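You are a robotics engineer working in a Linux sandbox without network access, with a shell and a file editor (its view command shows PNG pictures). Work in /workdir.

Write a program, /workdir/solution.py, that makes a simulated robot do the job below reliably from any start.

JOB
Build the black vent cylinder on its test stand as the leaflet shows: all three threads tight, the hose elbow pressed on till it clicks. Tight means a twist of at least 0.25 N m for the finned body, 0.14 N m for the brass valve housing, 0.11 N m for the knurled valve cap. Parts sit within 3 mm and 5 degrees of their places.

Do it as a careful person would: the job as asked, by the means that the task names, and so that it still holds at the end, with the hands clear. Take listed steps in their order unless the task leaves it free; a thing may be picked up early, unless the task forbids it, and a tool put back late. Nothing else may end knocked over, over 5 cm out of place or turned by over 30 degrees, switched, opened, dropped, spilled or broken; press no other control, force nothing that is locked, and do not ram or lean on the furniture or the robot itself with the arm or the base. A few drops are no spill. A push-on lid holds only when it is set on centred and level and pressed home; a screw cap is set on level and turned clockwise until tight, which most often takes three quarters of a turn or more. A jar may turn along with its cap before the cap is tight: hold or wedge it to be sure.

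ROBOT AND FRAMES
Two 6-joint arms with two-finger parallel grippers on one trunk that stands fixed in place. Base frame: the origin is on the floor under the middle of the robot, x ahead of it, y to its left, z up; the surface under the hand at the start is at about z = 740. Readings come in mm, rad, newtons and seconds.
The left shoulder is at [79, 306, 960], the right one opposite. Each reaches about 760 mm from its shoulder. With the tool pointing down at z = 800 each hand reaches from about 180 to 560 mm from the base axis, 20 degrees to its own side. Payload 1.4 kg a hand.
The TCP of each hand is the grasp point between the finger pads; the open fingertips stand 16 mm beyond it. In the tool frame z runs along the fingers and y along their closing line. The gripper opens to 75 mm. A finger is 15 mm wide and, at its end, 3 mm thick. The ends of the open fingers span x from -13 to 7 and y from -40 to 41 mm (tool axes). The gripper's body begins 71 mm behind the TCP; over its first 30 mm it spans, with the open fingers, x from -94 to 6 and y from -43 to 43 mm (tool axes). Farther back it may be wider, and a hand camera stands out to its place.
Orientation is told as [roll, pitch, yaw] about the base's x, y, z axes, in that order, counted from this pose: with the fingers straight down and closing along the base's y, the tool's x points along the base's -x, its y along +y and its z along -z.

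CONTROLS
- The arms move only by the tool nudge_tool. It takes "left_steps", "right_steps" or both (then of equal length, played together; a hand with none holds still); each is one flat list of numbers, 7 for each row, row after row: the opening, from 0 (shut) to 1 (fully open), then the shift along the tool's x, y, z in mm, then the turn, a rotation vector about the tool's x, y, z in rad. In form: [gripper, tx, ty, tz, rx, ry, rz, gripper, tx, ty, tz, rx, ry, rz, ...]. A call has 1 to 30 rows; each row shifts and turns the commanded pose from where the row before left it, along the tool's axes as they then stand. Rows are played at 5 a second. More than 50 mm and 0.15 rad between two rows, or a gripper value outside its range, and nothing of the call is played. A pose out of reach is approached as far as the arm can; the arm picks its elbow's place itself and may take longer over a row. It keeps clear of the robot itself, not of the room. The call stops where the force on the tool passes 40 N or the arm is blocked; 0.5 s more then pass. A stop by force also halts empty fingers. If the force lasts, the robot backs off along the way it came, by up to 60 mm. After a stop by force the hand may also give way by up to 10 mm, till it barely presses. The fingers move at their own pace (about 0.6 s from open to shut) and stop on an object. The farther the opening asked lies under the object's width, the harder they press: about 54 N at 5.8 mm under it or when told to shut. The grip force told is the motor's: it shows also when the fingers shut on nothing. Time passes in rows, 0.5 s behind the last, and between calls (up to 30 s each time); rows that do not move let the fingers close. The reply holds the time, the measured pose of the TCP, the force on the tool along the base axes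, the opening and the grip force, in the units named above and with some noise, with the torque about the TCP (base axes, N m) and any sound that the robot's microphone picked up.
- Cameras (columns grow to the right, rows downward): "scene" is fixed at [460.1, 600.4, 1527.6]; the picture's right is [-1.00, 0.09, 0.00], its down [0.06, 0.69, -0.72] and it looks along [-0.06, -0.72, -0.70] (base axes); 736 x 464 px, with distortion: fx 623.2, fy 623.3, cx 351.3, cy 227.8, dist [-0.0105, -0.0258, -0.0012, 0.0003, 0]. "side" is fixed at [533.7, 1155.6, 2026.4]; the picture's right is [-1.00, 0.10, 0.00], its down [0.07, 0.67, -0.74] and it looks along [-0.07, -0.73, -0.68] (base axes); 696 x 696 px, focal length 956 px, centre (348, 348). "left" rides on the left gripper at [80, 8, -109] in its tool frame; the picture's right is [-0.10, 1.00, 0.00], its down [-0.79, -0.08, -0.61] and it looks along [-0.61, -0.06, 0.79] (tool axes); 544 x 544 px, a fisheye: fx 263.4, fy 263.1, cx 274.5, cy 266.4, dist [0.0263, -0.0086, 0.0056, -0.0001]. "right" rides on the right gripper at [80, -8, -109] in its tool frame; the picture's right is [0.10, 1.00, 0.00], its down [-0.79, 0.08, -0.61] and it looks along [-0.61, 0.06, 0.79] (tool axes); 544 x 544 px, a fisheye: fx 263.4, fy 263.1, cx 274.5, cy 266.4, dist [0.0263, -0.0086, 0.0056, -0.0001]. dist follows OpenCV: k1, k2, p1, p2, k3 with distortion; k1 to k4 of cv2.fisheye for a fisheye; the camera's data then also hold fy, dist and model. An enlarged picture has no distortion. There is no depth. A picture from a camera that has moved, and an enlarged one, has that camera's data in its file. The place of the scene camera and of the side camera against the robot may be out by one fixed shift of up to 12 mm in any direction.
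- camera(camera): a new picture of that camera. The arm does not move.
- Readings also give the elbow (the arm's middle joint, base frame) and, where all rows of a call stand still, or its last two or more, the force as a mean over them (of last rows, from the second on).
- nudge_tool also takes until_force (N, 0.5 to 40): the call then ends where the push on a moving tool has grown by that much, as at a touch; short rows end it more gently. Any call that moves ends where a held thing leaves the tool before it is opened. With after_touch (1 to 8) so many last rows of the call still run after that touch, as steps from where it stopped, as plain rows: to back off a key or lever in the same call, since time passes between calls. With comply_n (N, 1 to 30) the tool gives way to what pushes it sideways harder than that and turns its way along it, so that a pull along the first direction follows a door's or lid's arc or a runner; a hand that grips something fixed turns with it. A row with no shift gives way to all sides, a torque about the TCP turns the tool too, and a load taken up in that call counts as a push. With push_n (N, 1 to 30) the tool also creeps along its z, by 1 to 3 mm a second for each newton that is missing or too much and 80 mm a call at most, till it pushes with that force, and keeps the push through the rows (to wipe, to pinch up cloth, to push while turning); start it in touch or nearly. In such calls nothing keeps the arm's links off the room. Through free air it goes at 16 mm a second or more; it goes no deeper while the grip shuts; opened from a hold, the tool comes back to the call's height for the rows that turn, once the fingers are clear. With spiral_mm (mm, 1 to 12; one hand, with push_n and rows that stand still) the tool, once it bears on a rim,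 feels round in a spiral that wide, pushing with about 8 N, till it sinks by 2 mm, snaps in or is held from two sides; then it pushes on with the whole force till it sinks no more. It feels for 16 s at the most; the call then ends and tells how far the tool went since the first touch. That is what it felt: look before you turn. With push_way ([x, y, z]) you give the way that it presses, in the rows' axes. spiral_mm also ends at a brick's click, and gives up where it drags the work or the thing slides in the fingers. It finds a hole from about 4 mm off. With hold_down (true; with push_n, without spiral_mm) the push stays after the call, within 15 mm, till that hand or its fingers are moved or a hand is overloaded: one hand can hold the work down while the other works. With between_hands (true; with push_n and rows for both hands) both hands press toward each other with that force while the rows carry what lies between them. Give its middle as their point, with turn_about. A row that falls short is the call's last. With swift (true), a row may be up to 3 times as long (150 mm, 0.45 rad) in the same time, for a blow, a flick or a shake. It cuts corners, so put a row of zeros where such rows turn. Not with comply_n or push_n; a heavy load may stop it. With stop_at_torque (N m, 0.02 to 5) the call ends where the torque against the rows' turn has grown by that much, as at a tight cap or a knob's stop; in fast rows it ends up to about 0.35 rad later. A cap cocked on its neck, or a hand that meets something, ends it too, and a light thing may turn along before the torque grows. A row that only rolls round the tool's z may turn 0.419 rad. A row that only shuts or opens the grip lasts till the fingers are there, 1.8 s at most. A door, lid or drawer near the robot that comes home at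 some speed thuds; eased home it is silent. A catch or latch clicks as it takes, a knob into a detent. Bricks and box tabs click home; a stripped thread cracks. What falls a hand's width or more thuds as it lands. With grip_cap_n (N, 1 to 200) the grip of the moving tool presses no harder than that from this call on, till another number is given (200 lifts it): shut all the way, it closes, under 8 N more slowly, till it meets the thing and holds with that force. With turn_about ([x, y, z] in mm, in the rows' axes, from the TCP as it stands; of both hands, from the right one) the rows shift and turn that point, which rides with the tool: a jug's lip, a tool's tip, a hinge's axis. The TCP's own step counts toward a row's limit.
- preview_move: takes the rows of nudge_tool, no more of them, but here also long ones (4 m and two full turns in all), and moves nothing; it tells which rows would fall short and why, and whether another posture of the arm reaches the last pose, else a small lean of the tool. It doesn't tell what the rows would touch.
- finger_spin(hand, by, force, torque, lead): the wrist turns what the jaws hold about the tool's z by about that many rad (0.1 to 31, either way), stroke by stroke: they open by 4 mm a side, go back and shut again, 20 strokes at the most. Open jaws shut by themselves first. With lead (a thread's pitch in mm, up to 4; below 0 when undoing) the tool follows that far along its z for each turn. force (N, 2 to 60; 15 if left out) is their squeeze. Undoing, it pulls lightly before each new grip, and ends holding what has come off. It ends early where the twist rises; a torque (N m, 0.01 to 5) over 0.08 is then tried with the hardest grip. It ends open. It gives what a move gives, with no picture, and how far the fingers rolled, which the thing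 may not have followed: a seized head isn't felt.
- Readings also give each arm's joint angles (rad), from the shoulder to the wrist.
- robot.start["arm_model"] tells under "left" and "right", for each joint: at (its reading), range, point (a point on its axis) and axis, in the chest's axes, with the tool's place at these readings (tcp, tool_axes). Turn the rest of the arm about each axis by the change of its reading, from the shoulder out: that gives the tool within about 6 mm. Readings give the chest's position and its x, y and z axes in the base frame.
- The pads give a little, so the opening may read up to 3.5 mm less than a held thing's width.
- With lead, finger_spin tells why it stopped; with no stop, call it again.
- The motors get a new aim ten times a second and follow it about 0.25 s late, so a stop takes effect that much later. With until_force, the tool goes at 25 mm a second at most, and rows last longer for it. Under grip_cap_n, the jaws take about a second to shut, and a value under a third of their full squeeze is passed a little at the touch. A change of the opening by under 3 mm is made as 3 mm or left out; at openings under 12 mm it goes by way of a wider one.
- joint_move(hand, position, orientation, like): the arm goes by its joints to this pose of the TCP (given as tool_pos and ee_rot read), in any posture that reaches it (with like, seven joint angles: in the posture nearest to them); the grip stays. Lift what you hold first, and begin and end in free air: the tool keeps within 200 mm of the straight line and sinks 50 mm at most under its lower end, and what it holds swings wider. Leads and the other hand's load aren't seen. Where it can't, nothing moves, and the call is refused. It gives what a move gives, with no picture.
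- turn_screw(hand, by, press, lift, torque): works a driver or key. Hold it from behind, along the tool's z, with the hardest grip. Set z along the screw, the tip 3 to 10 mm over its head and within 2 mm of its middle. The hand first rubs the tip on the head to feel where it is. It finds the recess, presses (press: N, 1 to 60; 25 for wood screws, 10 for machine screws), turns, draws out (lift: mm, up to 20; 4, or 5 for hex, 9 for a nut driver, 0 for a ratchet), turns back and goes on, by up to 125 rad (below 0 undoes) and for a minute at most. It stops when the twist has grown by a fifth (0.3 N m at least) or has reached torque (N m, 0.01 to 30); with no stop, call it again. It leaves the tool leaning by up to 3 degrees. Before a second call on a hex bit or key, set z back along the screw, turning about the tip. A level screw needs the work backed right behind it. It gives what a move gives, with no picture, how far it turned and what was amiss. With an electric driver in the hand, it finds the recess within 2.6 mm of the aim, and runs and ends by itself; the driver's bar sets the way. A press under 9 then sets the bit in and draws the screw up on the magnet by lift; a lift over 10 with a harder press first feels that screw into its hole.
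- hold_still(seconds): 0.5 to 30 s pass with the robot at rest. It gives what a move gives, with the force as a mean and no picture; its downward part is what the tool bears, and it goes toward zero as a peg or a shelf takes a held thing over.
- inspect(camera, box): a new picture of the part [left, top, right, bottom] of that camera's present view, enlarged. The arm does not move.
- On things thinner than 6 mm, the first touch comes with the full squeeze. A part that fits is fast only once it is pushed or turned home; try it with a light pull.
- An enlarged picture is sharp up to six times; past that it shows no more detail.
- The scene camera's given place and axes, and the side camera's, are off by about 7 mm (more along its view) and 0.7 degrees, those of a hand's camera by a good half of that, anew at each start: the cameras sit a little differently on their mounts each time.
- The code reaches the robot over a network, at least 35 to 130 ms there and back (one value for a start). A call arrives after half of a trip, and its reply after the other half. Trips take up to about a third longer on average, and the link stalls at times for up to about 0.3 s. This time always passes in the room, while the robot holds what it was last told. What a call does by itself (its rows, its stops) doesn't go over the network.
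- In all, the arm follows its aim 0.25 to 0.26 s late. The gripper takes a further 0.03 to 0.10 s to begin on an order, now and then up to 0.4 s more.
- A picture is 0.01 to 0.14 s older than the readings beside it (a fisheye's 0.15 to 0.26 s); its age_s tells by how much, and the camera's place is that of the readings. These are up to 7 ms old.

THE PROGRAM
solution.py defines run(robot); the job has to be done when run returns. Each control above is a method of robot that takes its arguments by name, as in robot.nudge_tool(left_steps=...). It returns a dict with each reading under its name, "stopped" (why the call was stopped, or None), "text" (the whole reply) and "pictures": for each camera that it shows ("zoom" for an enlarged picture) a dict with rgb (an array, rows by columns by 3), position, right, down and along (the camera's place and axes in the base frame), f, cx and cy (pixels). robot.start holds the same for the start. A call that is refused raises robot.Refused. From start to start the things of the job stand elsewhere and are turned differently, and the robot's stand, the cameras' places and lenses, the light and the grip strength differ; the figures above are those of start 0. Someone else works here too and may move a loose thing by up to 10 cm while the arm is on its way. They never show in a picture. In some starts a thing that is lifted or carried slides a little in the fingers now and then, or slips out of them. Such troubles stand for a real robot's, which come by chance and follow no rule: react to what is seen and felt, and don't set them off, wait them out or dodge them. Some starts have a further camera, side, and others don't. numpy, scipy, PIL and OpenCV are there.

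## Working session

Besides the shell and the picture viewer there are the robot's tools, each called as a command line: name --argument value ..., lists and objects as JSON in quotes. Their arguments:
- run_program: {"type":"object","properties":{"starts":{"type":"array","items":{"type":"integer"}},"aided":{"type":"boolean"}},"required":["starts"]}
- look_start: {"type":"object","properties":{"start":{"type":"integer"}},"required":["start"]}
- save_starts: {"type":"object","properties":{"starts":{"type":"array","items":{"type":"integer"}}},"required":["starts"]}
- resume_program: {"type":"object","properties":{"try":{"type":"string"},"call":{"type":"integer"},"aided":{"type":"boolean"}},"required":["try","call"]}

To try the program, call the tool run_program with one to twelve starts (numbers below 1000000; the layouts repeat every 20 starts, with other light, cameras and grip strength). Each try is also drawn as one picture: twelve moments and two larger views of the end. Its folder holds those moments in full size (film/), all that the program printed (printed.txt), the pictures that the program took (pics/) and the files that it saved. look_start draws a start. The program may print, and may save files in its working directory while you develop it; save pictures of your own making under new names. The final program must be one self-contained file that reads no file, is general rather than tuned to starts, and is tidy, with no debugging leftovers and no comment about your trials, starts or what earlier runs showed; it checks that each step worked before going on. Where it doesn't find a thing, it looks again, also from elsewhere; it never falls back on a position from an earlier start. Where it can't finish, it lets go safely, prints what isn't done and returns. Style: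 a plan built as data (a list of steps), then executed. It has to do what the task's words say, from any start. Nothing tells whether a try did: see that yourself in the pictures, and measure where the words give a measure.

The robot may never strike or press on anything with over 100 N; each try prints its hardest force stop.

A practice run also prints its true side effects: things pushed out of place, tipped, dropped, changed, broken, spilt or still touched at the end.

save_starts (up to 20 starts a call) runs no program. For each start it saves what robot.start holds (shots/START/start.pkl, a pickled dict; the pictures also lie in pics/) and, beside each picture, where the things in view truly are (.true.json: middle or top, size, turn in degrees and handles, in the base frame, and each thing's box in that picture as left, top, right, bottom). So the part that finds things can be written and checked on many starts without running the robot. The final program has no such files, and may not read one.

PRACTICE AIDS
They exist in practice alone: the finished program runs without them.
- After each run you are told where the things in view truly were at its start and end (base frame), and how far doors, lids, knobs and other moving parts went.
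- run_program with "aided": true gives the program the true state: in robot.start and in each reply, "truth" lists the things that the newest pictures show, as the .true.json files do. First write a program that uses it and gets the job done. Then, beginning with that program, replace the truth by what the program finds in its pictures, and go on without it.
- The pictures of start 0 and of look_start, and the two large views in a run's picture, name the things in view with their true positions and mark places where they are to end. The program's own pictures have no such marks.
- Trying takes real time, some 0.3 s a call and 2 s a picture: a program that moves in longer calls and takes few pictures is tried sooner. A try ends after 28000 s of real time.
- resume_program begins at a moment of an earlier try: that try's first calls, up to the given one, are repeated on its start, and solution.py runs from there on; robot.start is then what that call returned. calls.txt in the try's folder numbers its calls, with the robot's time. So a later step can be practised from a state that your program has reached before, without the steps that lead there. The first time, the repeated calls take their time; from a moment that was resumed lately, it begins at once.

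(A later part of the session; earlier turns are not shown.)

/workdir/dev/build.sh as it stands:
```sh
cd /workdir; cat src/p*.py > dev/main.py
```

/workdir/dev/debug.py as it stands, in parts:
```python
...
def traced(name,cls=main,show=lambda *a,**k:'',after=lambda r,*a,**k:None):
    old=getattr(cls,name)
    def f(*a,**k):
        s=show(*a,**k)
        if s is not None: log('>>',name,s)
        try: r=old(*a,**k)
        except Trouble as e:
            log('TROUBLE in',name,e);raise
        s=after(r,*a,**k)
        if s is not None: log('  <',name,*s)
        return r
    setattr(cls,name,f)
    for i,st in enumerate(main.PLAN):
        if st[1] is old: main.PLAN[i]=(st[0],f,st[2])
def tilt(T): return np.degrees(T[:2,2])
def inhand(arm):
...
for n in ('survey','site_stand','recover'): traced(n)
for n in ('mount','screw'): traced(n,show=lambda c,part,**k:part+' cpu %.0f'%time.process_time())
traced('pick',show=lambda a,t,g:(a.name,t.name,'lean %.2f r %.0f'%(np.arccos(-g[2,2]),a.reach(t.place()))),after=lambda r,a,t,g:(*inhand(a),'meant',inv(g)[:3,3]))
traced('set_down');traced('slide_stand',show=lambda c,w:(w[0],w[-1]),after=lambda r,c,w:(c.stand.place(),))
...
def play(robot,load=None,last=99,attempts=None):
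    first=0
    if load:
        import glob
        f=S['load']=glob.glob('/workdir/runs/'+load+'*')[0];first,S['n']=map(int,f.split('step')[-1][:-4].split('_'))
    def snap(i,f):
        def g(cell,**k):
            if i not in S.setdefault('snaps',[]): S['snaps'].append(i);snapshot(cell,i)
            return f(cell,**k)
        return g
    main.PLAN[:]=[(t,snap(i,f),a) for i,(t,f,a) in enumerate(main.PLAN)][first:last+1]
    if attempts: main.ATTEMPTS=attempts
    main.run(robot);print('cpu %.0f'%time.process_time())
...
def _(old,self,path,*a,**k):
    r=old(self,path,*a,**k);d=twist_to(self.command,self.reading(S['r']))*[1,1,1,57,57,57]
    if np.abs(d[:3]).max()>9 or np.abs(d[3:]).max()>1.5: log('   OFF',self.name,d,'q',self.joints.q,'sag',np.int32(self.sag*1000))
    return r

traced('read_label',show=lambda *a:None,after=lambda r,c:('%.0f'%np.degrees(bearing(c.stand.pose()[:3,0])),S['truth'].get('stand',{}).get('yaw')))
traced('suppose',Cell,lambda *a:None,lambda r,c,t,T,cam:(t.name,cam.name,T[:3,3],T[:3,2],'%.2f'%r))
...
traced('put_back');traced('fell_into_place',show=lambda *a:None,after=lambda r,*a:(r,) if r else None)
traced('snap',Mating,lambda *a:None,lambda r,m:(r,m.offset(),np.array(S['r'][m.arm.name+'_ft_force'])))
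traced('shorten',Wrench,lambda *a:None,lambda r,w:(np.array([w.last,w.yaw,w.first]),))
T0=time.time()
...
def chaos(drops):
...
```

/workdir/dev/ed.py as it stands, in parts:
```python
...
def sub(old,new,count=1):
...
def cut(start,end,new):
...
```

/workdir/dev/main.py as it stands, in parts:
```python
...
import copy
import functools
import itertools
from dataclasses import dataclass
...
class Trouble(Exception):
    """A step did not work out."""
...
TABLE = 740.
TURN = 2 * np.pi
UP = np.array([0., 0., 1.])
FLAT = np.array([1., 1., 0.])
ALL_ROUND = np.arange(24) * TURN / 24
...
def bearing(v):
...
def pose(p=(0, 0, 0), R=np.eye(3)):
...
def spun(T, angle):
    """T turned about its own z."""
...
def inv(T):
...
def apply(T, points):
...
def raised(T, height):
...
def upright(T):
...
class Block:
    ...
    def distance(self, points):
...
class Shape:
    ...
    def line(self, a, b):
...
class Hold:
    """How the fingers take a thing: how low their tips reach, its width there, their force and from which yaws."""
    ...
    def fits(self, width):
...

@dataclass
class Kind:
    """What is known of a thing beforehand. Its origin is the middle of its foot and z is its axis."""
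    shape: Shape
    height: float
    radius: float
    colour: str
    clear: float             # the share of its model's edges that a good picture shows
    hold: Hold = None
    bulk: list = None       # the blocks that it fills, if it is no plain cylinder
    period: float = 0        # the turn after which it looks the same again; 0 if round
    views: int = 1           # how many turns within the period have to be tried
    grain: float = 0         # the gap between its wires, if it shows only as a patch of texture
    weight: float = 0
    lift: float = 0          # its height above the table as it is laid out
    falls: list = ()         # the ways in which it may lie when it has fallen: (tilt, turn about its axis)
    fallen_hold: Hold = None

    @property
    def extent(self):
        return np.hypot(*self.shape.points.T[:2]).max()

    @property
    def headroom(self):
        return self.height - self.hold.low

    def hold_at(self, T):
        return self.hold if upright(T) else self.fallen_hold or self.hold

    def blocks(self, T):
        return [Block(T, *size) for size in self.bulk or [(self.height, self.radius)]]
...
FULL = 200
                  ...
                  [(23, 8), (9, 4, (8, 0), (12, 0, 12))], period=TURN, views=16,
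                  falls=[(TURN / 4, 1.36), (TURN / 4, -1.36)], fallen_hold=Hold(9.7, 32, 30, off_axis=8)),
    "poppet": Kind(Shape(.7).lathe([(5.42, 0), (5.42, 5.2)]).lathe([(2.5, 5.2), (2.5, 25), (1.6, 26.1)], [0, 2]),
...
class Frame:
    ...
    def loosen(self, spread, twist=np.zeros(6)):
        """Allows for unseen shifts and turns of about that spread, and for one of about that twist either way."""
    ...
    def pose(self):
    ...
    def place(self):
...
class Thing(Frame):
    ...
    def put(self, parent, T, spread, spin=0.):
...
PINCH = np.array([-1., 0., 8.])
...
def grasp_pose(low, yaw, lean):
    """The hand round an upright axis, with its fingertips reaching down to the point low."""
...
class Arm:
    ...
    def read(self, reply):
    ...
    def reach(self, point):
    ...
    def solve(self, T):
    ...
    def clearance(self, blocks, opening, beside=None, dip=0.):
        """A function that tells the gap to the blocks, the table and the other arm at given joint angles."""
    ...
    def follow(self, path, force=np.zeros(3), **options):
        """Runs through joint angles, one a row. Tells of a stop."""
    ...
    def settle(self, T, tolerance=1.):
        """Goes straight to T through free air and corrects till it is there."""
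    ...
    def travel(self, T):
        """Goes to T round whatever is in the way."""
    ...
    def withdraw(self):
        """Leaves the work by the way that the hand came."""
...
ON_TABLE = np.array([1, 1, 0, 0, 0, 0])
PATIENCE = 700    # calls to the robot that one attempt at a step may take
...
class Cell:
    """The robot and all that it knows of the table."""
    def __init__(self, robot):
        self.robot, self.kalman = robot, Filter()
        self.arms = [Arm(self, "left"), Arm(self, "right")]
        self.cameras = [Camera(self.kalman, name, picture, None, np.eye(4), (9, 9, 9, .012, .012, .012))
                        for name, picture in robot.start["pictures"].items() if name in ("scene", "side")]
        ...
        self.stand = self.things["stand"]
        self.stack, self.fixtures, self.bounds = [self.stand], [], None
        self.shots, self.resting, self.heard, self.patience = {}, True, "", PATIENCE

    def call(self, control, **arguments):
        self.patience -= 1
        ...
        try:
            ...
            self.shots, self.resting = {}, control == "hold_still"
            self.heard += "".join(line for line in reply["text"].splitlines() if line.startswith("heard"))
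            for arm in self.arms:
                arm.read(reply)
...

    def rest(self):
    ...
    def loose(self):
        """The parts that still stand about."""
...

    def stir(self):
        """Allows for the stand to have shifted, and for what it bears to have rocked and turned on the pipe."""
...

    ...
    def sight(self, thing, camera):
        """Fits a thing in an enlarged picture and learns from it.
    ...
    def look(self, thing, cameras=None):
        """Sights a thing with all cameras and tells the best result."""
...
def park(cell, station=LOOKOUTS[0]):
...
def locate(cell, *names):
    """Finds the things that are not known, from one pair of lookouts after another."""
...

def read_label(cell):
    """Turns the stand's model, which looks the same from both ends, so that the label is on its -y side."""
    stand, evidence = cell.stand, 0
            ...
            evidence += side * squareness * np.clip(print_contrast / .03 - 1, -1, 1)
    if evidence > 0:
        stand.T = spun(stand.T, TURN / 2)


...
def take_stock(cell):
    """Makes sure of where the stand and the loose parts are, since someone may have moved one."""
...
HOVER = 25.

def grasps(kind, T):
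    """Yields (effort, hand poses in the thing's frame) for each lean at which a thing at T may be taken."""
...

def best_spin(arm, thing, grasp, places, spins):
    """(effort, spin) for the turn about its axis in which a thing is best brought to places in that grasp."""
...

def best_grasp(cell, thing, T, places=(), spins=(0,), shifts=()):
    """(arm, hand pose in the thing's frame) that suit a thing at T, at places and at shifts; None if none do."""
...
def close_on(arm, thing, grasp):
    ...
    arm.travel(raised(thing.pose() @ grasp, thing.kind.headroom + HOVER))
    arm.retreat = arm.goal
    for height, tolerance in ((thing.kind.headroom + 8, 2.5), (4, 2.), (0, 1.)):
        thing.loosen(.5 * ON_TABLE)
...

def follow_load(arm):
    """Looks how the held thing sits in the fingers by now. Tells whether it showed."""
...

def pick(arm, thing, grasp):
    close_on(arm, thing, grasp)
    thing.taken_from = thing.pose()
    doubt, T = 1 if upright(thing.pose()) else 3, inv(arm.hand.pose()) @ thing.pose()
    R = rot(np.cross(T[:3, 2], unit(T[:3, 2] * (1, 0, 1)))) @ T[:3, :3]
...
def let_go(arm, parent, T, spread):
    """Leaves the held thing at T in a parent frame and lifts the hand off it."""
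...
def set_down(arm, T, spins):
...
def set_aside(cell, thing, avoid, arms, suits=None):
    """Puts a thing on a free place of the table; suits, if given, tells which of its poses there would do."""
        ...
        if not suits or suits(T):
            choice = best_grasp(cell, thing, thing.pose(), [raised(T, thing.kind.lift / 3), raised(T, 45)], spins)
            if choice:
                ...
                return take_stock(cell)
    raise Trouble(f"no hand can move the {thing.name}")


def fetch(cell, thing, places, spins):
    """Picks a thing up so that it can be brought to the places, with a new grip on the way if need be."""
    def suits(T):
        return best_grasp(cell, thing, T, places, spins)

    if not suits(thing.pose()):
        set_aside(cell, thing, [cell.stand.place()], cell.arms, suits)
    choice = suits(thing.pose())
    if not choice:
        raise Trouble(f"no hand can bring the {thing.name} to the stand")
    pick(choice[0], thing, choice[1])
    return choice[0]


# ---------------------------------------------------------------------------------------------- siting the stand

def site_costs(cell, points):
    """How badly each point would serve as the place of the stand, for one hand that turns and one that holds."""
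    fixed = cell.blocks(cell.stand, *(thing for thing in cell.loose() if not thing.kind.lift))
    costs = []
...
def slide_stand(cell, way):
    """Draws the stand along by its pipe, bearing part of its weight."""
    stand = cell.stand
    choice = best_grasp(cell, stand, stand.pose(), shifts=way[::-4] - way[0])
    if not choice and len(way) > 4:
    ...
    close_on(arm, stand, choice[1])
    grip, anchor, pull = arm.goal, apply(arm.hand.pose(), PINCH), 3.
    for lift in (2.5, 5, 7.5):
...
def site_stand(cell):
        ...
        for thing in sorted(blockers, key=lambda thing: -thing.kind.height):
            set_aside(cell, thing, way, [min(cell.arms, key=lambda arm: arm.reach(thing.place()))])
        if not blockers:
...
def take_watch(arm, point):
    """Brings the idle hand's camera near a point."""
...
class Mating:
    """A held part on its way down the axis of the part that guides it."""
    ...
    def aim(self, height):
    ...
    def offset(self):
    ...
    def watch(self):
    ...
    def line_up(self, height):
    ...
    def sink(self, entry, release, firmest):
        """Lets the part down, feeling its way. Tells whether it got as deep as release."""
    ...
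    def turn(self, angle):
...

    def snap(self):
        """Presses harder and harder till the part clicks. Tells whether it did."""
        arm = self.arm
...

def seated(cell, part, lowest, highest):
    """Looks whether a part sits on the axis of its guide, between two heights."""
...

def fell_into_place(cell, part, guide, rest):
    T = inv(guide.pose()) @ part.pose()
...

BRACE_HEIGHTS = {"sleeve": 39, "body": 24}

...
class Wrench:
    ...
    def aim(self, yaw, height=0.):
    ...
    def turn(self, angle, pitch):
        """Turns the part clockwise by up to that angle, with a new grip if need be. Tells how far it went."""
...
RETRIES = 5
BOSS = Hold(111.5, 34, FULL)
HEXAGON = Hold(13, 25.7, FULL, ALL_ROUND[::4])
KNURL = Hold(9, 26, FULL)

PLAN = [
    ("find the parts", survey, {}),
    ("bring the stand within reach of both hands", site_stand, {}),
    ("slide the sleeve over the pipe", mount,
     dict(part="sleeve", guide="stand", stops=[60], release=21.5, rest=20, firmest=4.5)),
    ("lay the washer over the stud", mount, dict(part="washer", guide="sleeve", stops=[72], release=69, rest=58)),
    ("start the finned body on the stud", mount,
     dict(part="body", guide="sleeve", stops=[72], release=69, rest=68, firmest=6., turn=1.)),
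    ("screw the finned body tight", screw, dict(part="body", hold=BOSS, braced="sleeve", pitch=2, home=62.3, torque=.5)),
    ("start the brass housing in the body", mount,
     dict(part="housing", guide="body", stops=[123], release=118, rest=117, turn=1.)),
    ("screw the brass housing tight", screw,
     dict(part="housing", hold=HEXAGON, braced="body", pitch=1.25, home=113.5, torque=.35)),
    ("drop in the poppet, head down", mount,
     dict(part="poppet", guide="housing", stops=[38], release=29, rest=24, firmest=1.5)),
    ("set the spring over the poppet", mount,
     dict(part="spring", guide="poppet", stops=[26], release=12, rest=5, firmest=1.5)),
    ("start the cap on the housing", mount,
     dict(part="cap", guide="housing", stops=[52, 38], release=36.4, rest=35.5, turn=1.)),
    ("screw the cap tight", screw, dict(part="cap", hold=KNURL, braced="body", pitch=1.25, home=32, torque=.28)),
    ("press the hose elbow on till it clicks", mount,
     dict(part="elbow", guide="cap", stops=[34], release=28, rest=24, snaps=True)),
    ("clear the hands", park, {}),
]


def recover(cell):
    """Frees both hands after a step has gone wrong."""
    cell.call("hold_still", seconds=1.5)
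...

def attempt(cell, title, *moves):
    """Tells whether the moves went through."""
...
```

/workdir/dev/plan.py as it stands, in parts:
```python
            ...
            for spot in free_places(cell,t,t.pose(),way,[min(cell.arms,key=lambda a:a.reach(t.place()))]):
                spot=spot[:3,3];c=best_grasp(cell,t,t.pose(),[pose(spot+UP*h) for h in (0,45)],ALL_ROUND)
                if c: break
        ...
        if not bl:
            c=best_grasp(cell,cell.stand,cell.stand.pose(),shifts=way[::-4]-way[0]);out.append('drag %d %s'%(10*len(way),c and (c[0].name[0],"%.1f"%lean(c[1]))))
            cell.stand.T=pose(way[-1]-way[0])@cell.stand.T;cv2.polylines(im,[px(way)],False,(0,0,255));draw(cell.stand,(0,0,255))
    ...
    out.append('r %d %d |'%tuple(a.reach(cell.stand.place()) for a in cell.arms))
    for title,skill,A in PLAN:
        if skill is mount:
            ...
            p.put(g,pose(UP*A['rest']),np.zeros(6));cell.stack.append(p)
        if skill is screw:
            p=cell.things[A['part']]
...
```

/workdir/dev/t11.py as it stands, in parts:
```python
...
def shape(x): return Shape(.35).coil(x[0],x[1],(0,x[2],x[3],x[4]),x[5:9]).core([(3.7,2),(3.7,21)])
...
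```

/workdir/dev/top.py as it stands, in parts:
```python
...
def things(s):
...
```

```bash
cd /workdir/dev; cat > e2.py <<'E'
from ed import *
sub("    fallen_hold: Hold = None\n","    across: Hold = None      # a second hold, if it has one; the only one once it has fallen\n")
sub('''    def hold_at(self, T):
        return self.hold if upright(T) else self.fallen_hold or self.hold

''','')
sub('fallen_hold=Hold(9.7, 32, 30, off_axis=8)','across=Hold(8.5, 32, FULL, ALL_ROUND[6::12], off_axis=8)')
cut('def grasps(kind','def best_spin','''@dataclass
class Grasp:
    arm: Arm
    hold: Hold
    T: np.ndarray    # the hand's pose in the thing's frame


def grasps(kind, T):
    """Yields (effort, hold, hand poses in the thing's frame) for each lean at which a thing at T may be taken."""
    holds = [hold for hold in (kind.hold, kind.across) if hold]
    if upright(T) or kind.height < kind.radius:
        for hold, lean in itertools.product(holds, np.r_[.1:.6:.1, .6:1.02:.05]):
            low = max(hold.low, TABLE - 1 - T[2, 3])
            yield (abs(lean - .3) + lean * (low - hold.low) + .4 * (hold is kind.across), hold,
                   [grasp_pose(hold.centre * FLAT + UP * low, yaw, lean) for yaw in hold.yaws])
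        return
    pinch, floor = apply(T, holds[-1].centre), max(apply(T, kind.shape.points)[:, 2].min(), TABLE) - .5
    for lean, skew, end in itertools.product(np.r_[-.6:.6:.2, .6:1.02:.1], (-.3, -.15, 0, .15, .3), (0, TURN / 2)):
        G = grasp_pose(pinch * FLAT + UP * floor, bearing(T[:3, 2]) + end + skew, lean)
        yield abs(lean + .2) + 6 * abs(skew), holds[-1], [inv(T) @ raised(G, max((pinch - apply(G, PINCH))[2], 0))]


''')
cut('def best_grasp','def follow_load','''def best_grasp(arms, thing, T, places=(), spins=(0,), shifts=()):
    """The grasp that best suits a thing at T, at places and at shifts; None if there is none."""
    options = []
    shifts = [shift + UP * rise for shift in (0, *shifts) for rise in (0, thing.kind.headroom + HOVER)]
    blocks = [block for block in arms[0].cell.blocks(thing) if block.distance(T[:3, 3]) > 2]
    for arm, (toll, hold, choices) in itertools.product(arms, grasps(thing.kind, T)):
        gap = arm.clearance(blocks, hold.opening, dip=15)
        efforts = np.array([toll + 6 * abs((T @ G)[2, 1]) + arm.effort(gap, *(pose(at) @ T @ G for at in shifts))
                            for G in choices])
        for k in np.argsort(efforts)[:1 if len(spins) > 1 else None]:
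            if np.isfinite(efforts[k]):
                options.append((efforts[k] + best_spin(arm, thing, choices[k], places, spins)[0],
                                Grasp(arm, hold, choices[k])))
    effort, grasp = min(options, key=lambda option: option[0], default=(np.inf, None))
    return grasp if np.isfinite(effort) else None


def close_on(thing, grasp):
    """Comes down round a thing and shuts the fingers on it."""
    arm, hold, cell = grasp.arm, grasp.hold, grasp.arm.cell
    arm.grip(hold.opening)
    arm.travel(raised(thing.pose() @ grasp.T, thing.kind.headroom + HOVER))
    arm.retreat = arm.goal
    for height, tolerance in ((thing.kind.headroom + 8, 2.5), (4, 2.), (0, 1.)):
        thing.loosen(.5 * ON_TABLE)
        if not cell.sight(thing, arm.camera) and cell.look(thing) == 0:
            thing.known = False
            raise Trouble(f"the {thing.name} is no longer where it was")
        arm.settle(raised(thing.pose() @ grasp.T, height), tolerance)
    arm.grip(0, hold.squeeze)
    if not hold.fits(arm.width):
        thing.known = False
        raise Trouble(f"the fingers missed the {thing.name}")


''')
sub('''def pick(arm, thing, grasp):
    close_on(arm, thing, grasp)
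    thing.taken_from = thing.pose()
''','''def pick(thing, grasp):
    close_on(thing, grasp)
    arm, thing.hold, thing.taken_from = grasp.arm, grasp.hold, thing.pose()
''')
cut('''            choice = best_grasp(cell, thing, thing.pose(), [raised''','''    raise Trouble(f"no hand can move''','''            grasp = best_grasp(cell.arms, thing, thing.pose(), [raised(T, thing.kind.lift / 3), raised(T, 45)], spins)
            if grasp:
                pick(thing, grasp)
                set_down(grasp.arm, T, spins)
                return take_stock(cell)
''')
cut('def fetch(','# ---------------------------------------------------------------------------------------------- siting','''def fetch(cell, thing, places, spins):
    """Picks a thing up so that it can be brought to the places, with a new grip on the way if need be."""
    def suits(T):
        return best_grasp(cell.arms, thing, T, places, spins)

    if not suits(thing.pose()):
        for other in sorted(cell.loose(), key=lambda other: np.linalg.norm(other.place() - thing.place()))[1:3]:
            if np.linalg.norm(other.place() - thing.place()) < 140 and not best_grasp(cell.arms, thing, thing.pose()):
                set_aside(cell, other, [cell.stand.place(), thing.place()], [cell.nearest_arm(other)])
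    if not suits(thing.pose()):
        set_aside(cell, thing, [cell.stand.place()], cell.arms, suits)
    grasp = suits(thing.pose())
    if not grasp:
        raise Trouble(f"no hand can bring the {thing.name} to the stand")
    pick(thing, grasp)
    return grasp.arm


''')
sub('''    def stir(self):''','''    def nearest_arm(self, thing):
        return min(self.arms, key=lambda arm: arm.reach(thing.place()))

    def stir(self):''')
sub('[min(cell.arms, key=lambda arm: arm.reach(thing.place()))])','[cell.nearest_arm(thing)])')
cut('''    choice = best_grasp(cell, stand''','''    grip, anchor''','''    grasp = best_grasp(cell.arms, stand, stand.pose(), shifts=way[::-4] - way[0])
    if not grasp and len(way) > 4:
        return slide_stand(cell, way[:len(way) * 2 // 3])
    if not grasp:
        raise Trouble("no hand can take hold of the stand")
    arm = grasp.arm
    close_on(stand, grasp)
''')
cut('''
    def snap(self)''','def seated','''

''')
cut('def fell_into_place','BRACE_HEIGHTS =','''def in_place(cell, part, guide, rest):
    """Whether a part sits on its guide already, because it fell there or was left there."""
    T = inv(guide.pose()) @ part.pose()
    if np.linalg.norm(T[:3, 3] - UP * rest) > 9 or not upright(T):
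        return False
    part.put(guide, T, (.5, .5, 1, .02, .02, 0), spin=.2)
    return seated(cell, part, rest - 8, rest + 2)


def mount(cell, part, guide, stops, release, rest, firmest=3., turn=0.):
    """Lets a part down the axis of a guide. Heights are those of its foot over the guide's foot.

    It is lined up over each of the stops and let go at release, from where it comes to rest.
    """
    part, guide = cell.things[part], cell.things[guide]
    if part in cell.stack:
        cell.stack.remove(part)
    take_stock(cell)
    if in_place(cell, part, guide, rest):
        return cell.stack.append(part)
    locate(cell, part.name)
    top, spins = stops[0] + HOVER, ALL_ROUND
    if part.kind.period == TURN:
        spins = [bearing(guide.pose()[:3, :3].T @ barb_way(cell))]
    places = [guide.pose() @ spun(pose(UP * z), -a) for z, a in ((top, 0), (release, 0), (release, turn))]
    arm = fetch(cell, part, places, spins)
    mating, part.seat = Mating(arm, guide, best_spin(arm, part, inv(part.T), places, spins)[1]), (guide, rest)
    arm.travel(mating.aim(top))
    arm.retreat = arm.goal
    take_watch(arm.other, apply(guide.pose(), UP * stops[0]))
    mating.watch()
    for _ in range(3):
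        for height in (stops[0] + 7, *stops):
            mating.line_up(height + 3)
        if mating.sink(stops[-1], release, firmest):
            break
    else:
        raise Trouble(f"the {part.name} does not go onto the {guide.name}")
    if turn:
        mating.turn(turn)
    let_go(arm, guide, spun(pose(UP * rest), mating.spin), (.3, .3, 1, .01, .01, 0))
    if not seated(cell, part, rest - 8, rest + 2):
        raise Trouble(f"the {part.name} does not sit in its place")
    cell.stack.append(part)


def press_home(cell, part):
    """Presses on a part, harder and harder, till it clicks. The nearer arm does it, being the stiffer."""
    part = cell.things[part]
    park(cell)
    grasp = best_grasp([cell.nearest_arm(part)], part, part.pose()) or best_grasp(cell.arms, part, part.pose())
    if not grasp:
        raise Trouble(f"no hand can get at the {part.name}")
    close_on(part, grasp)
    arm, grip = grasp.arm, grasp.arm.goal
    for force in (5, 10, 14, 17, 20, 22, 24, 26, 28, 31, 34):
        if "snap" in cell.heard or arm.follow([arm.solve(grip)], -UP * force):
            break
    arm.follow(3 * [arm.solve(grip)])
    arm.withdraw()
    if "snap" not in cell.heard:
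        raise Trouble(f"the {part.name} did not click")


''')
# label
sub('''def read_label(cell):
    """Turns the stand's model, which looks the same from both ends, so that the label is on its -y side."""''','''def barb_way(cell):
    """The way in which the leaflet has the barb point: to the right of one who faces the stand's label."""''')
sub('''    if evidence > 0:
        stand.T = spun(stand.T, TURN / 2)
''','''    cell.label_hint = cell.label_hint / 2 - evidence * stand.pose()[:3, 0]
    return stand.pose()[:3, 0] * (1 if stand.pose()[:3, 0] @ cell.label_hint > 0 else -1)
''')
sub('    read_label(cell)\n','    barb_way(cell)\n')
sub('self.stack, self.fixtures, self.bounds = [self.stand], [], None','self.stack, self.fixtures, self.bounds, self.label_hint = [self.stand], [], None, np.zeros(3)')
sub('''            self.heard += "".join(line for line in reply["text"].splitlines() if line.startswith("heard"))
''','''            self.heard += "".join(line for line in reply["text"].splitlines() if line.startswith("heard"))
''')
sub('''    arm.retreat = arm.goal
    take_watch''','''    arm.retreat, cell.heard = arm.goal, ""
    take_watch''')
cut('PLAN = [','def recover','''PLAN = [
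    ("find the parts", [(survey, {})]),
    ("bring the stand within reach of both hands", [(site_stand, {})]),
    ("slide the sleeve over the pipe", [
        (mount, dict(part="sleeve", guide="stand", stops=[60], release=22.5, rest=20, firmest=4.5))]),
    ("lay the washer over the stud", [
        (mount, dict(part="washer", guide="sleeve", stops=[72], release=69, rest=58))]),
    ("screw on the finned body", [
        (mount, dict(part="body", guide="sleeve", stops=[72], release=69, rest=68, firmest=6., turn=1.)),
        (screw, dict(part="body", hold=BOSS, braced="sleeve", pitch=2, home=62.3, torque=.5))]),
    ("screw in the brass housing", [
        (mount, dict(part="housing", guide="body", stops=[123], release=118, rest=117, turn=1.)),
        (screw, dict(part="housing", hold=HEXAGON, braced="body", pitch=1.25, home=113.5, torque=.35))]),
    ("drop in the poppet, head down", [
        (mount, dict(part="poppet", guide="housing", stops=[38], release=30, rest=24, firmest=1.5))]),
    ("set the spring over the poppet", [
        (mount, dict(part="spring", guide="poppet", stops=[26], release=12, rest=5, firmest=1.5))]),
    ("screw on the knurled cap", [
        (mount, dict(part="cap", guide="housing", stops=[52, 38], release=36.4, rest=35.5, turn=1.)),
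        (screw, dict(part="cap", hold=KNURL, braced="body", pitch=1.25, home=32, torque=.28))]),
    ("press on the hose elbow till it clicks", [
        (mount, dict(part="elbow", guide="cap", stops=[34], release=28.5, rest=27.5)),
        (press_home, dict(part="elbow"))]),
    ("clear the hands", [(park, {})]),
]


''')
cut('def attempt(','','''def attempt(cell, title, moves):
    """Tells whether the moves went through."""
    cell.patience = PATIENCE
    try:
        for skill, arguments in moves:
            skill(cell, **arguments)
        return True
    except (Trouble, np.linalg.LinAlgError) as trouble:
        print(f"{title}: {trouble}")
        return False


def run(robot):
    cv2.setNumThreads(1)
    cell, recovery = Cell(robot), [(recover, {})]
    for number, (title, moves) in enumerate(PLAN):
        if not any(attempt(cell, title, lead + moves) for lead in [[], *RETRIES * [recovery]]):
            attempt(cell, "let go", recovery)
            print("Not done: " + "; ".join(title for title, _ in PLAN[number:]))
            return
    print("The vent cylinder is built.")
''')
sub('import functools\n','')
s=open('debug.py').read()
s=s.replace('''    for i,st in enumerate(main.PLAN):
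        if st[1] is old: main.PLAN[i]=(st[0],f,st[2])''','''    for _,moves in main.PLAN: moves[:]=[(f if g is old else g,a) for g,a in moves]''')
s=s.replace("""show=lambda a,t,g:(a.name,t.name,'lean %.2f r %.0f'%(np.arccos(-g[2,2]),a.reach(t.place()))),after=lambda r,a,t,g:(*inhand(a),'meant',inv(g)[:3,3]))""","""show=lambda t,g:None,after=lambda r,t,g:(*inhand(g.arm),'meant',inv(g.T)[:3,3]))
traced('close_on',show=lambda t,g:(g.arm.name,t.name,'lean %.2f r %.0f w %.0f'%(np.arccos(-g.T[2,2]),g.arm.reach(t.place()),g.hold.width)))""")
s=s.replace("for n in ('mount','screw')","for n in ('mount','screw','press_home')")
s=s.replace("[(t,snap(i,f),a) for i,(t,f,a) in enumerate(main.PLAN)]","[(t,[(snap(i,f),a) for f,a in m]) for i,(t,m) in enumerate(main.PLAN)]")
s=s.replace("traced('read_label',show=lambda *a:None,after=lambda r,c:('%.0f'%np.degrees(bearing(c.stand.pose()[:3,0]))","traced('barb_way',show=lambda *a:None,after=lambda r,c:('%.0f'%np.degrees(bearing(r))")
s=s.replace("traced('snap',Mating,lambda *a:None,lambda r,m:(r,m.offset(),np.array(S['r'][m.arm.name+'_ft_force'])))\n","")
s=s.replace("""'sag',np.int32(self.sag*1000))""","""'sag',np.int32(self.sag*1000),'F',np.array(S['r'][self.name+'_ft_force']))""")
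open('debug.py','w').write(s)
s=open('plan.py').read()
s=s.replace('best_grasp(cell,','best_grasp(cell.arms,').replace('c[0].name','c.arm.name').replace('lean(c[1])','lean(c.T)').replace('for title,skill,A in PLAN:','for skill,A in sum((m for _,m in PLAN),[]):')
s=s.replace("        if skill is screw:","        if skill is press_home:\n            c=best_grasp([cell.nearest_arm(p)],p,p.pose());out.append('P%.1f/%d'%(lean(c.T),c.hold.width) if c else 'NOPRESS')\n        if skill is screw:")
open('plan.py','w').write(s)
E
python e2.py && sh build.sh && cd .. && python dev/plan.py
```

```text
0 r 464 387 | sl:l0.3 wa:l0.6 bo:r0.7 [r0.2 3.2 -0.6] ho:r0.3 [r0.2 2.8 -0.6] po:r0.4 sp:r0.4 ca:r0.3 [r0.3 2.4 -0.6] el:r0.5 P0.5/16 4s
1 r 615 475 | sl:r0.5 wa:l0.7 bo:r0.7 [r0.4 2.0 0.2] ho:r0.4 [r0.4 1.6 -0.0] po:r0.5 sp:r0.5 ca:r0.5 [r0.5 1.8 -0.0] el:RELAY P0.6/16 3s
2 drag 50 ('r', '0.3') r 558 414 | sl:l0.5 wa:l0.5 bo:r0.6 [r0.2 2.8 -0.0] ho:r0.5 [r0.2 2.2 -0.0] po:l0.8 sp:r0.6 ca:r0.4 [r0.3 2.0 -0.0] el:RELAY P0.6/16 5s
3 MOVE housing drag 240 ('r', '0.8') r 554 420 | sl:r0.3 wa:r0.4 bo:l0.8 [r0.2 2.8 -0.0] ho:r0.3 [r0.2 2.2 -0.0] po:r0.4 sp:r0.4 ca:r0.4 [r0.4 2.0 -0.0] el:RELAY P0.5/16 5s
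4 MOVE sleeve drag 180 ('r', '0.9') r 616 482 | sl:r0.5 wa:l1.0 bo:r0.5 [r0.4 2.0 -0.0] ho:r0.5 [r0.5 1.6 -0.0] po:r0.5 sp:r0.7 ca:r0.6 [r0.5 1.6 -0.0] el:r0.8 P0.6/16 4s
5 r 344 539 | sl:l0.3 wa:l0.3 bo:l0.1 [l0.2 3.2 -0.0] ho:l0.3 [l0.2 2.8 -0.0] po:l0.3 sp:r0.7 ca:l0.6 [l0.2 2.4 -0.0] el:r0.8 P0.6/16 4s
6 drag 60 ('l', '0.4') r 482 568 | sl:l0.3 wa:l0.3 bo:l0.4 [l0.4 2.0 -0.3] ho:r0.8 [l0.5 1.8 -0.0] po:l0.5 sp:r0.8 ca:l0.6 [l0.5 1.6 -0.0] el:l0.8 P0.7/16 5s
7 r 332 513 | sl:l0.2 wa:l0.3 bo:l0.3 [l0.2 3.2 0.3] ho:l0.3 [l0.2 2.8 -0.0] po:l0.4 sp:r0.6 ca:r0.7 [l0.2 2.8 -0.0] el:r0.8 P0.5/16 5s
8 drag 70 ('l', '0.3') r 385 583 | sl:l0.2 wa:l0.3 bo:l0.3 [l0.2 3.2 0.3] ho:l0.5 [l0.2 2.4 -0.0] po:l0.6 sp:r0.9 ca:l0.3 [l0.3 2.4 -0.0] el:l0.6 P0.5/16 6s
9 drag 110 ('l', '0.3') r 465 414 | sl:r0.4 wa:l0.5 bo:l0.3 [r0.2 2.8 -0.6] ho:l0.4 [r0.2 2.4 -0.6] po:l0.5 sp:r0.4 ca:r0.4 [r0.5 2.4 -0.6] el:r0.5 P0.7/16 6s
10 r 322 514 | sl:l0.2 wa:l0.3 bo:l0.3 [l0.2 3.2 0.3] ho:l0.3 [l0.2 2.8 0.0] po:r0.6 sp:r0.6 ca:l0.3 [l0.2 2.8 0.0] el:r0.9 P0.5/16 4s
11 drag 130 ('l', '0.3') r 305 649 | sl:l0.3 wa:l0.3 bo:l0.3 [l0.2 3.2 -0.3] ho:l0.3 [l0.1 3.0 -0.0] po:l0.3 sp:l0.3 ca:l0.3 [l0.2 2.8 -0.0] el:RELAY P0.4/32 5s
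12 drag 90 ('l', '0.3') r 449 599 | sl:l0.3 wa:l0.3 bo:l0.5 [l0.3 2.4 -0.0] ho:l0.8 [l0.4 2.0 -0.0] po:l0.5 sp:r0.9 ca:l0.5 [l0.5 1.8 -0.0] el:RELAY P0.5/32 5s
13 drag 130 ('r', '0.5') r 504 423 | sl:l0.3 wa:l0.3 bo:l0.6 [r0.2 2.8 -0.3] ho:r0.6 [r0.3 1.8 0.3] po:r0.5 sp:r0.8 ca:r0.4 [r0.4 1.8 0.3] el:r0.5 P0.5/16 5s
14 MOVE spring drag 120 ('l', '0.3') r 335 569 | sl:l0.1 wa:l0.3 bo:l0.3 [l0.2 3.2 -0.0] ho:r0.8 [l0.2 2.8 -0.0] po:r0.8 sp:l0.3 ca:l0.3 [l0.2 2.8 -0.0] el:l0.7 P0.4/16 6s
15 MOVE sleeve MOVE poppet drag 240 ('l', '0.8') r 419 537 | sl:l0.3 wa:l0.3 bo:l0.4 [l0.2 2.8 -0.0] ho:l0.6 [l0.2 2.2 -0.0] po:l0.4 sp:r0.7 ca:l0.4 [l0.3 2.0 -0.0] el:r0.8 P0.5/16 6s
16 drag 120 ('r', '0.3') r 463 445 | sl:l0.8 wa:l0.3 bo:l0.3 [r0.3 2.4 0.6] ho:l0.4 [r0.4 1.4 0.6] po:r0.4 sp:r0.5 ca:l0.5 [r0.4 1.6 0.6] el:r0.5 P0.5/16 5s
17 drag 60 ('l', '0.3') r 442 566 | sl:l0.1 wa:l0.3 bo:l0.3 [l0.3 2.4 -0.5] ho:l0.5 [l0.4 2.0 -0.0] po:r0.8 sp:l0.8 ca:r0.9 [l0.4 2.0 -0.0] el:RELAY P0.5/16 5s
18 drag 100 ('l', '0.3') r 475 607 | sl:l0.3 wa:l0.3 bo:l0.3 [l0.4 2.0 -0.0] ho:r0.9 [l0.4 1.8 -0.0] po:l0.5 sp:l0.5 ca:l1.0 [l0.5 1.8 -0.0] el:r1.0 P0.6/32 4s
19 drag 80 ('r', '0.3') r 560 421 | sl:r0.3 wa:r0.3 bo:r0.3 [r0.2 2.8 -0.0] ho:r0.3 [r0.2 2.2 -0.0] po:r0.4 sp:r0.4 ca:r0.4 [r0.4 2.0 -0.0] el:r0.8 P0.5/32 6s
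```

```bash
cd /workdir; rm -f tmp/STOP; cat > solution.py <<'E'
import sys;sys.path.insert(0,'/workdir/dev')
from debug import *
N=['sleeve','washer','body','housing','poppet','spring','cap','elbow']
def run(robot):
    s=int(os.getcwd().split('start')[-1]);S['cap']=2600
    chaos(dict(zip(N,{101:['no']+7*['travel'],112:['lined','top','lined','lined','lined','lined','lined','lined'],118:['top','lift','lift','top','top','top','top','top']}[s])))
    play(robot)
E
```

```text
(no output)
```

run_program --starts '[101,112]' --aided true

```text
start 101: the program crashed; ended at 0 s after 0 calls; force stops 0; side effects: none; picture: runs/037_start101/film.png
truly, at the start (base frame, mm): vent test stand middle [503.0, -128.0, 770.0], turned -144.0 degrees; vent sleeve middle [526.0, 24.0, 776.0], turned -47.0 degrees; sealing washer middle [647.0, 86.0, 764.0], turned 119.0 degrees; valve poppet middle [439.0, -325.0, 753.0], turned 8.0 degrees; valve spring middle [466.0, -46.0, 751.0], turned 107.0 degrees; finned body middle [643.0, -156.0, 801.0], turned -165.0 degrees; brass valve housing middle [435.0, 10.0, 759.0], turned 135.0 degrees; knurled valve cap middle [336.0, -131.0, 757.0], turned -111.0 degrees; hose elbow middle [426.0, -377.0, 751.0], turned 1.0 degrees; valve parts board middle [382.0, -247.0, 753.0], turned -135.0 degrees; washer rest middle [647.0, 86.0, 753.0], turned -151.0 degrees
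truly, at the end (base frame, mm): vent test stand middle [503.0, -128.0, 770.0], turned -144.0 degrees; vent sleeve middle [526.0, 24.0, 776.0], turned -47.0 degrees; sealing washer middle [647.0, 86.0, 764.0], turned 119.0 degrees; valve poppet middle [439.0, -325.0, 753.0], turned 8.0 degrees; valve spring middle [466.0, -46.0, 751.0], turned 107.0 degrees; finned body middle [643.0, -156.0, 801.0], turned -165.0 degrees; brass valve housing middle [435.0, 10.0, 759.0], turned 135.0 degrees; knurled valve cap middle [336.0, -131.0, 757.0], turned -111.0 degrees; hose elbow middle [426.0, -377.0, 751.0], turned 1.0 degrees; valve parts board middle [382.0, -247.0, 753.0], turned -135.0 degrees; washer rest middle [647.0, 86.0, 753.0], turned -151.0 degrees
Traceback (most recent call last):
  File "solution.py", line 2, in <module>
    from debug import *
  File "/workdir/dev/debug.py", line 131, in <module>
    traced('put_back');traced('fell_into_place',show=lambda *a:None,after=lambda r,*a:(r,) if r else None)
                       ~~~~~~^^^^^^^^^^^^^^^^^^^^^^^^^^^^^^^^^^^^^^^^^^^^^^^^^^^^^^^^^^^^^^^^^^^^^^^^^^^^^
  File "/workdir/dev/debug.py", line 52, in traced
    old=getattr(cls,name)
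AttributeError: module 'main' has no attribute 'fell_into_place'

start 112: the program crashed; ended at 0 s after 0 calls; force stops 0; side effects: none; picture: runs/037_start112/film.png
truly, at the start (base frame, mm): vent test stand middle [557.0, 191.0, 770.0], turned -121.0 degrees; vent sleeve middle [407.0, 338.0, 776.0], turned -32.0 degrees; sealing washer middle [418.0, 463.0, 764.0], turned -166.0 degrees; valve poppet middle [381.0, 127.0, 753.0], turned -100.0 degrees; valve spring middle [413.0, 69.0, 751.0], turned 89.0 degrees; finned body middle [580.0, 436.0, 801.0], turned -49.0 degrees; brass valve housing middle [618.0, 11.0, 759.0], turned -54.0 degrees; knurled valve cap middle [411.0, 218.0, 757.0], turned 88.0 degrees; hose elbow middle [549.0, -176.0, 751.0], turned 15.0 degrees; washer rest middle [418.0, 463.0, 753.0], turned -76.0 degrees; valve parts board middle [495.0, -55.0, 753.0], turned -90.0 degrees; black coax plug middle [470.0, 647.0, 747.0], turned -90.0 degrees
truly, at the end (base frame, mm): vent test stand middle [557.0, 191.0, 770.0], turned -121.0 degrees; vent sleeve middle [407.0, 338.0, 776.0], turned -32.0 degrees; sealing washer middle [418.0, 463.0, 764.0], turned -166.0 degrees; valve poppet middle [381.0, 127.0, 753.0], turned -100.0 degrees; valve spring middle [413.0, 69.0, 751.0], turned 89.0 degrees; finned body middle [580.0, 436.0, 801.0], turned -49.0 degrees; brass valve housing middle [618.0, 11.0, 759.0], turned -54.0 degrees; knurled valve cap middle [411.0, 218.0, 757.0], turned 88.0 degrees; hose elbow middle [549.0, -176.0, 751.0], turned 15.0 degrees; washer rest middle [418.0, 463.0, 753.0], turned -76.0 degrees; valve parts board middle [495.0, -55.0, 753.0], turned -90.0 degrees; black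 coax plug middle [470.0, 647.0, 747.0], turned -90.0 degrees
Traceback (most recent call last):
  File "solution.py", line 2, in <module>
    from debug import *
  File "/workdir/dev/debug.py", line 131, in <module>
    traced('put_back');traced('fell_into_place',show=lambda *a:None,after=lambda r,*a:(r,) if r else None)
                       ~~~~~~^^^^^^^^^^^^^^^^^^^^^^^^^^^^^^^^^^^^^^^^^^^^^^^^^^^^^^^^^^^^^^^^^^^^^^^^^^^^^
  File "/workdir/dev/debug.py", line 52, in traced
    old=getattr(cls,name)
AttributeError: module 'main' has no attribute 'fell_into_place'
```

```bash
cd /workdir; sed -i "s/traced('fell_into_place'/traced('in_place'/" dev/debug.py; (cd tmp && python -c "
import runpy;runpy.run_path('../solution.py');print('imports')"); python -m pyflakes dev/main.py 2>&1 | head
```

```text
imports
python3.13: No module named pyflakes
```

run_program --starts '[101,112]' --aided true

```text
start 101: the program ran to its end; ended at 360 s after 529 calls; force stops 0; side effects: none; picture: runs/038_start101/film.png
truly, at the start (base frame, mm): vent test stand middle [503.0, -128.0, 770.0], turned -144.0 degrees; vent sleeve middle [526.0, 24.0, 776.0], turned -47.0 degrees; sealing washer middle [647.0, 86.0, 764.0], turned 119.0 degrees; valve poppet middle [439.0, -325.0, 753.0], turned 8.0 degrees; valve spring middle [466.0, -46.0, 751.0], turned 107.0 degrees; finned body middle [643.0, -156.0, 801.0], turned -165.0 degrees; brass valve housing middle [435.0, 10.0, 759.0], turned 135.0 degrees; knurled valve cap middle [336.0, -131.0, 757.0], turned -111.0 degrees; hose elbow middle [426.0, -377.0, 751.0], turned 1.0 degrees; valve parts board middle [382.0, -247.0, 753.0], turned -135.0 degrees; washer rest middle [647.0, 86.0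, 753.0], turned -151.0 degrees
truly, at the end (base frame, mm): vent test stand middle [503.0, -128.0, 770.0], turned -144.0 degrees; vent sleeve middle [502.0, -128.0, 796.0], turned -71.0 degrees; sealing washer middle [502.0, -128.0, 820.0], turned 117.0 degrees; valve poppet middle [439.0, -325.0, 753.0], turned 8.0 degrees; valve spring middle [466.0, -46.0, 751.0], turned 107.0 degrees; finned body middle [768.0, -148.0, 769.0], turned -84.0 degrees; brass valve housing middle [435.0, 10.0, 759.0], turned 135.0 degrees; knurled valve cap middle [336.0, -131.0, 757.0], turned -111.0 degrees; hose elbow middle [426.0, -377.0, 751.0], turned 1.0 degrees; valve parts board middle [382.0, -247.0, 753.0], turned -135.0 degrees
lay the washer over the stud: dev drop
screw on the finned body: dev drop
screw on the finned body: no hand can move the body
screw on the finned body: no hand can move the body
screw on the finned body: no hand can move the body
screw on the finned body: no hand can move the body
screw on the finned body: no hand can move the body
Not done: screw on the finned body; screw in the brass housing; drop in the poppet, head down; set the spring over the poppet; screw on the knurled cap; press on the hose elbow till it clicks; clear the hands
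cpu 73

start 112: the program ran to its end; ended at 1314 s after 1603 calls; force stops 0; side effects: none; picture: runs/038_start112/film.png
truly, at the start (base frame, mm): vent test stand middle [557.0, 191.0, 770.0], turned -121.0 degrees; vent sleeve middle [407.0, 338.0, 776.0], turned -32.0 degrees; sealing washer middle [418.0, 463.0, 764.0], turned -166.0 degrees; valve poppet middle [381.0, 127.0, 753.0], turned -100.0 degrees; valve spring middle [413.0, 69.0, 751.0], turned 89.0 degrees; finned body middle [580.0, 436.0, 801.0], turned -49.0 degrees; brass valve housing middle [618.0, 11.0, 759.0], turned -54.0 degrees; knurled valve cap middle [411.0, 218.0, 757.0], turned 88.0 degrees; hose elbow middle [549.0, -176.0, 751.0], turned 15.0 degrees; washer rest middle [418.0, 463.0, 753.0], turned -76.0 degrees; valve parts board middle [495.0, -55.0, 753.0], turned -90.0 degrees; black coax plug middle [470.0, 647.0, 747.0], turned -90.0 degrees
truly, at the end (base frame, mm): vent test stand middle [483.0, 146.0, 770.0], turned -120.0 degrees; vent sleeve middle [483.0, 146.0, 796.0], turned -57.0 degrees; sealing washer middle [483.0, 146.0, 820.0], turned 84.0 degrees; valve poppet middle [482.0, 147.0, 972.0], turned -82.0 degrees; valve spring middle [482.0, 147.0, 976.0], turned 99.0 degrees; finned body middle [483.0, 146.0, 883.0], turned -27.0 degrees; brass valve housing middle [483.0, 146.0, 954.0], turned -48.0 degrees; knurled valve cap middle [411.0, 218.0, 757.0], turned 88.0 degrees; hose elbow middle [549.0, -176.0, 751.0], turned 15.0 degrees; washer rest middle [417.0, 463.0, 753.0], turned -76.0 degrees; valve parts board middle [495.0, -55.0, 753.0], turned -90.0 degrees
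slide the sleeve over the pipe: dev drop
lay the washer over the stud: dev drop
screw on the finned body: dev drop
screw in the brass housing: dev drop
drop in the poppet, head down: dev drop
set the spring over the poppet: dev drop
set the spring over the poppet: the spring is no longer where it was
set the spring over the poppet: no hand can move the spring
set the spring over the poppet: no hand can move the spring
set the spring over the poppet: no hand can move the spring
set the spring over the poppet: no hand can move the spring
Not done: set the spring over the poppet; screw on the knurled cap; press on the hose elbow till it clicks; clear the hands
cpu 278
```

```bash
cd /workdir; ls; wc -l src/*.py; cat solution.py; ls | head -50; ls runs 2>/dev/null | tail
```

```text
dev
pics
runs
shots
solution.py
src
start0
tmp
  115 src/p1_geometry.py
  205 src/p2_parts.py
  250 src/p3_vision.py
  102 src/p4_estimator.py
  269 src/p5_arm.py
  195 src/p6_cell.py
  103 src/p7_skills.py
  280 src/p8_handling.py
  370 src/p9_build.py
 1889 total
import sys;sys.path.insert(0,'/workdir/dev')
from debug import *
N=['sleeve','washer','body','housing','poppet','spring','cap','elbow']
def run(robot):
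    s=int(os.getcwd().split('start')[-1]);S['cap']=2600
    chaos(dict(zip(N,{101:['no']+7*['travel'],112:['lined','top','lined','lined','lined','lined','lined','lined'],118:['top','lift','lift','top','top','top','top','top']}[s])))
    play(robot)
dev
pics
runs
shots
solution.py
src
start0
tmp
034_start2
034_start3
034_start4
034_start7
035_start15
036_start15
037_start101
037_start112
038_start101
038_start112
```

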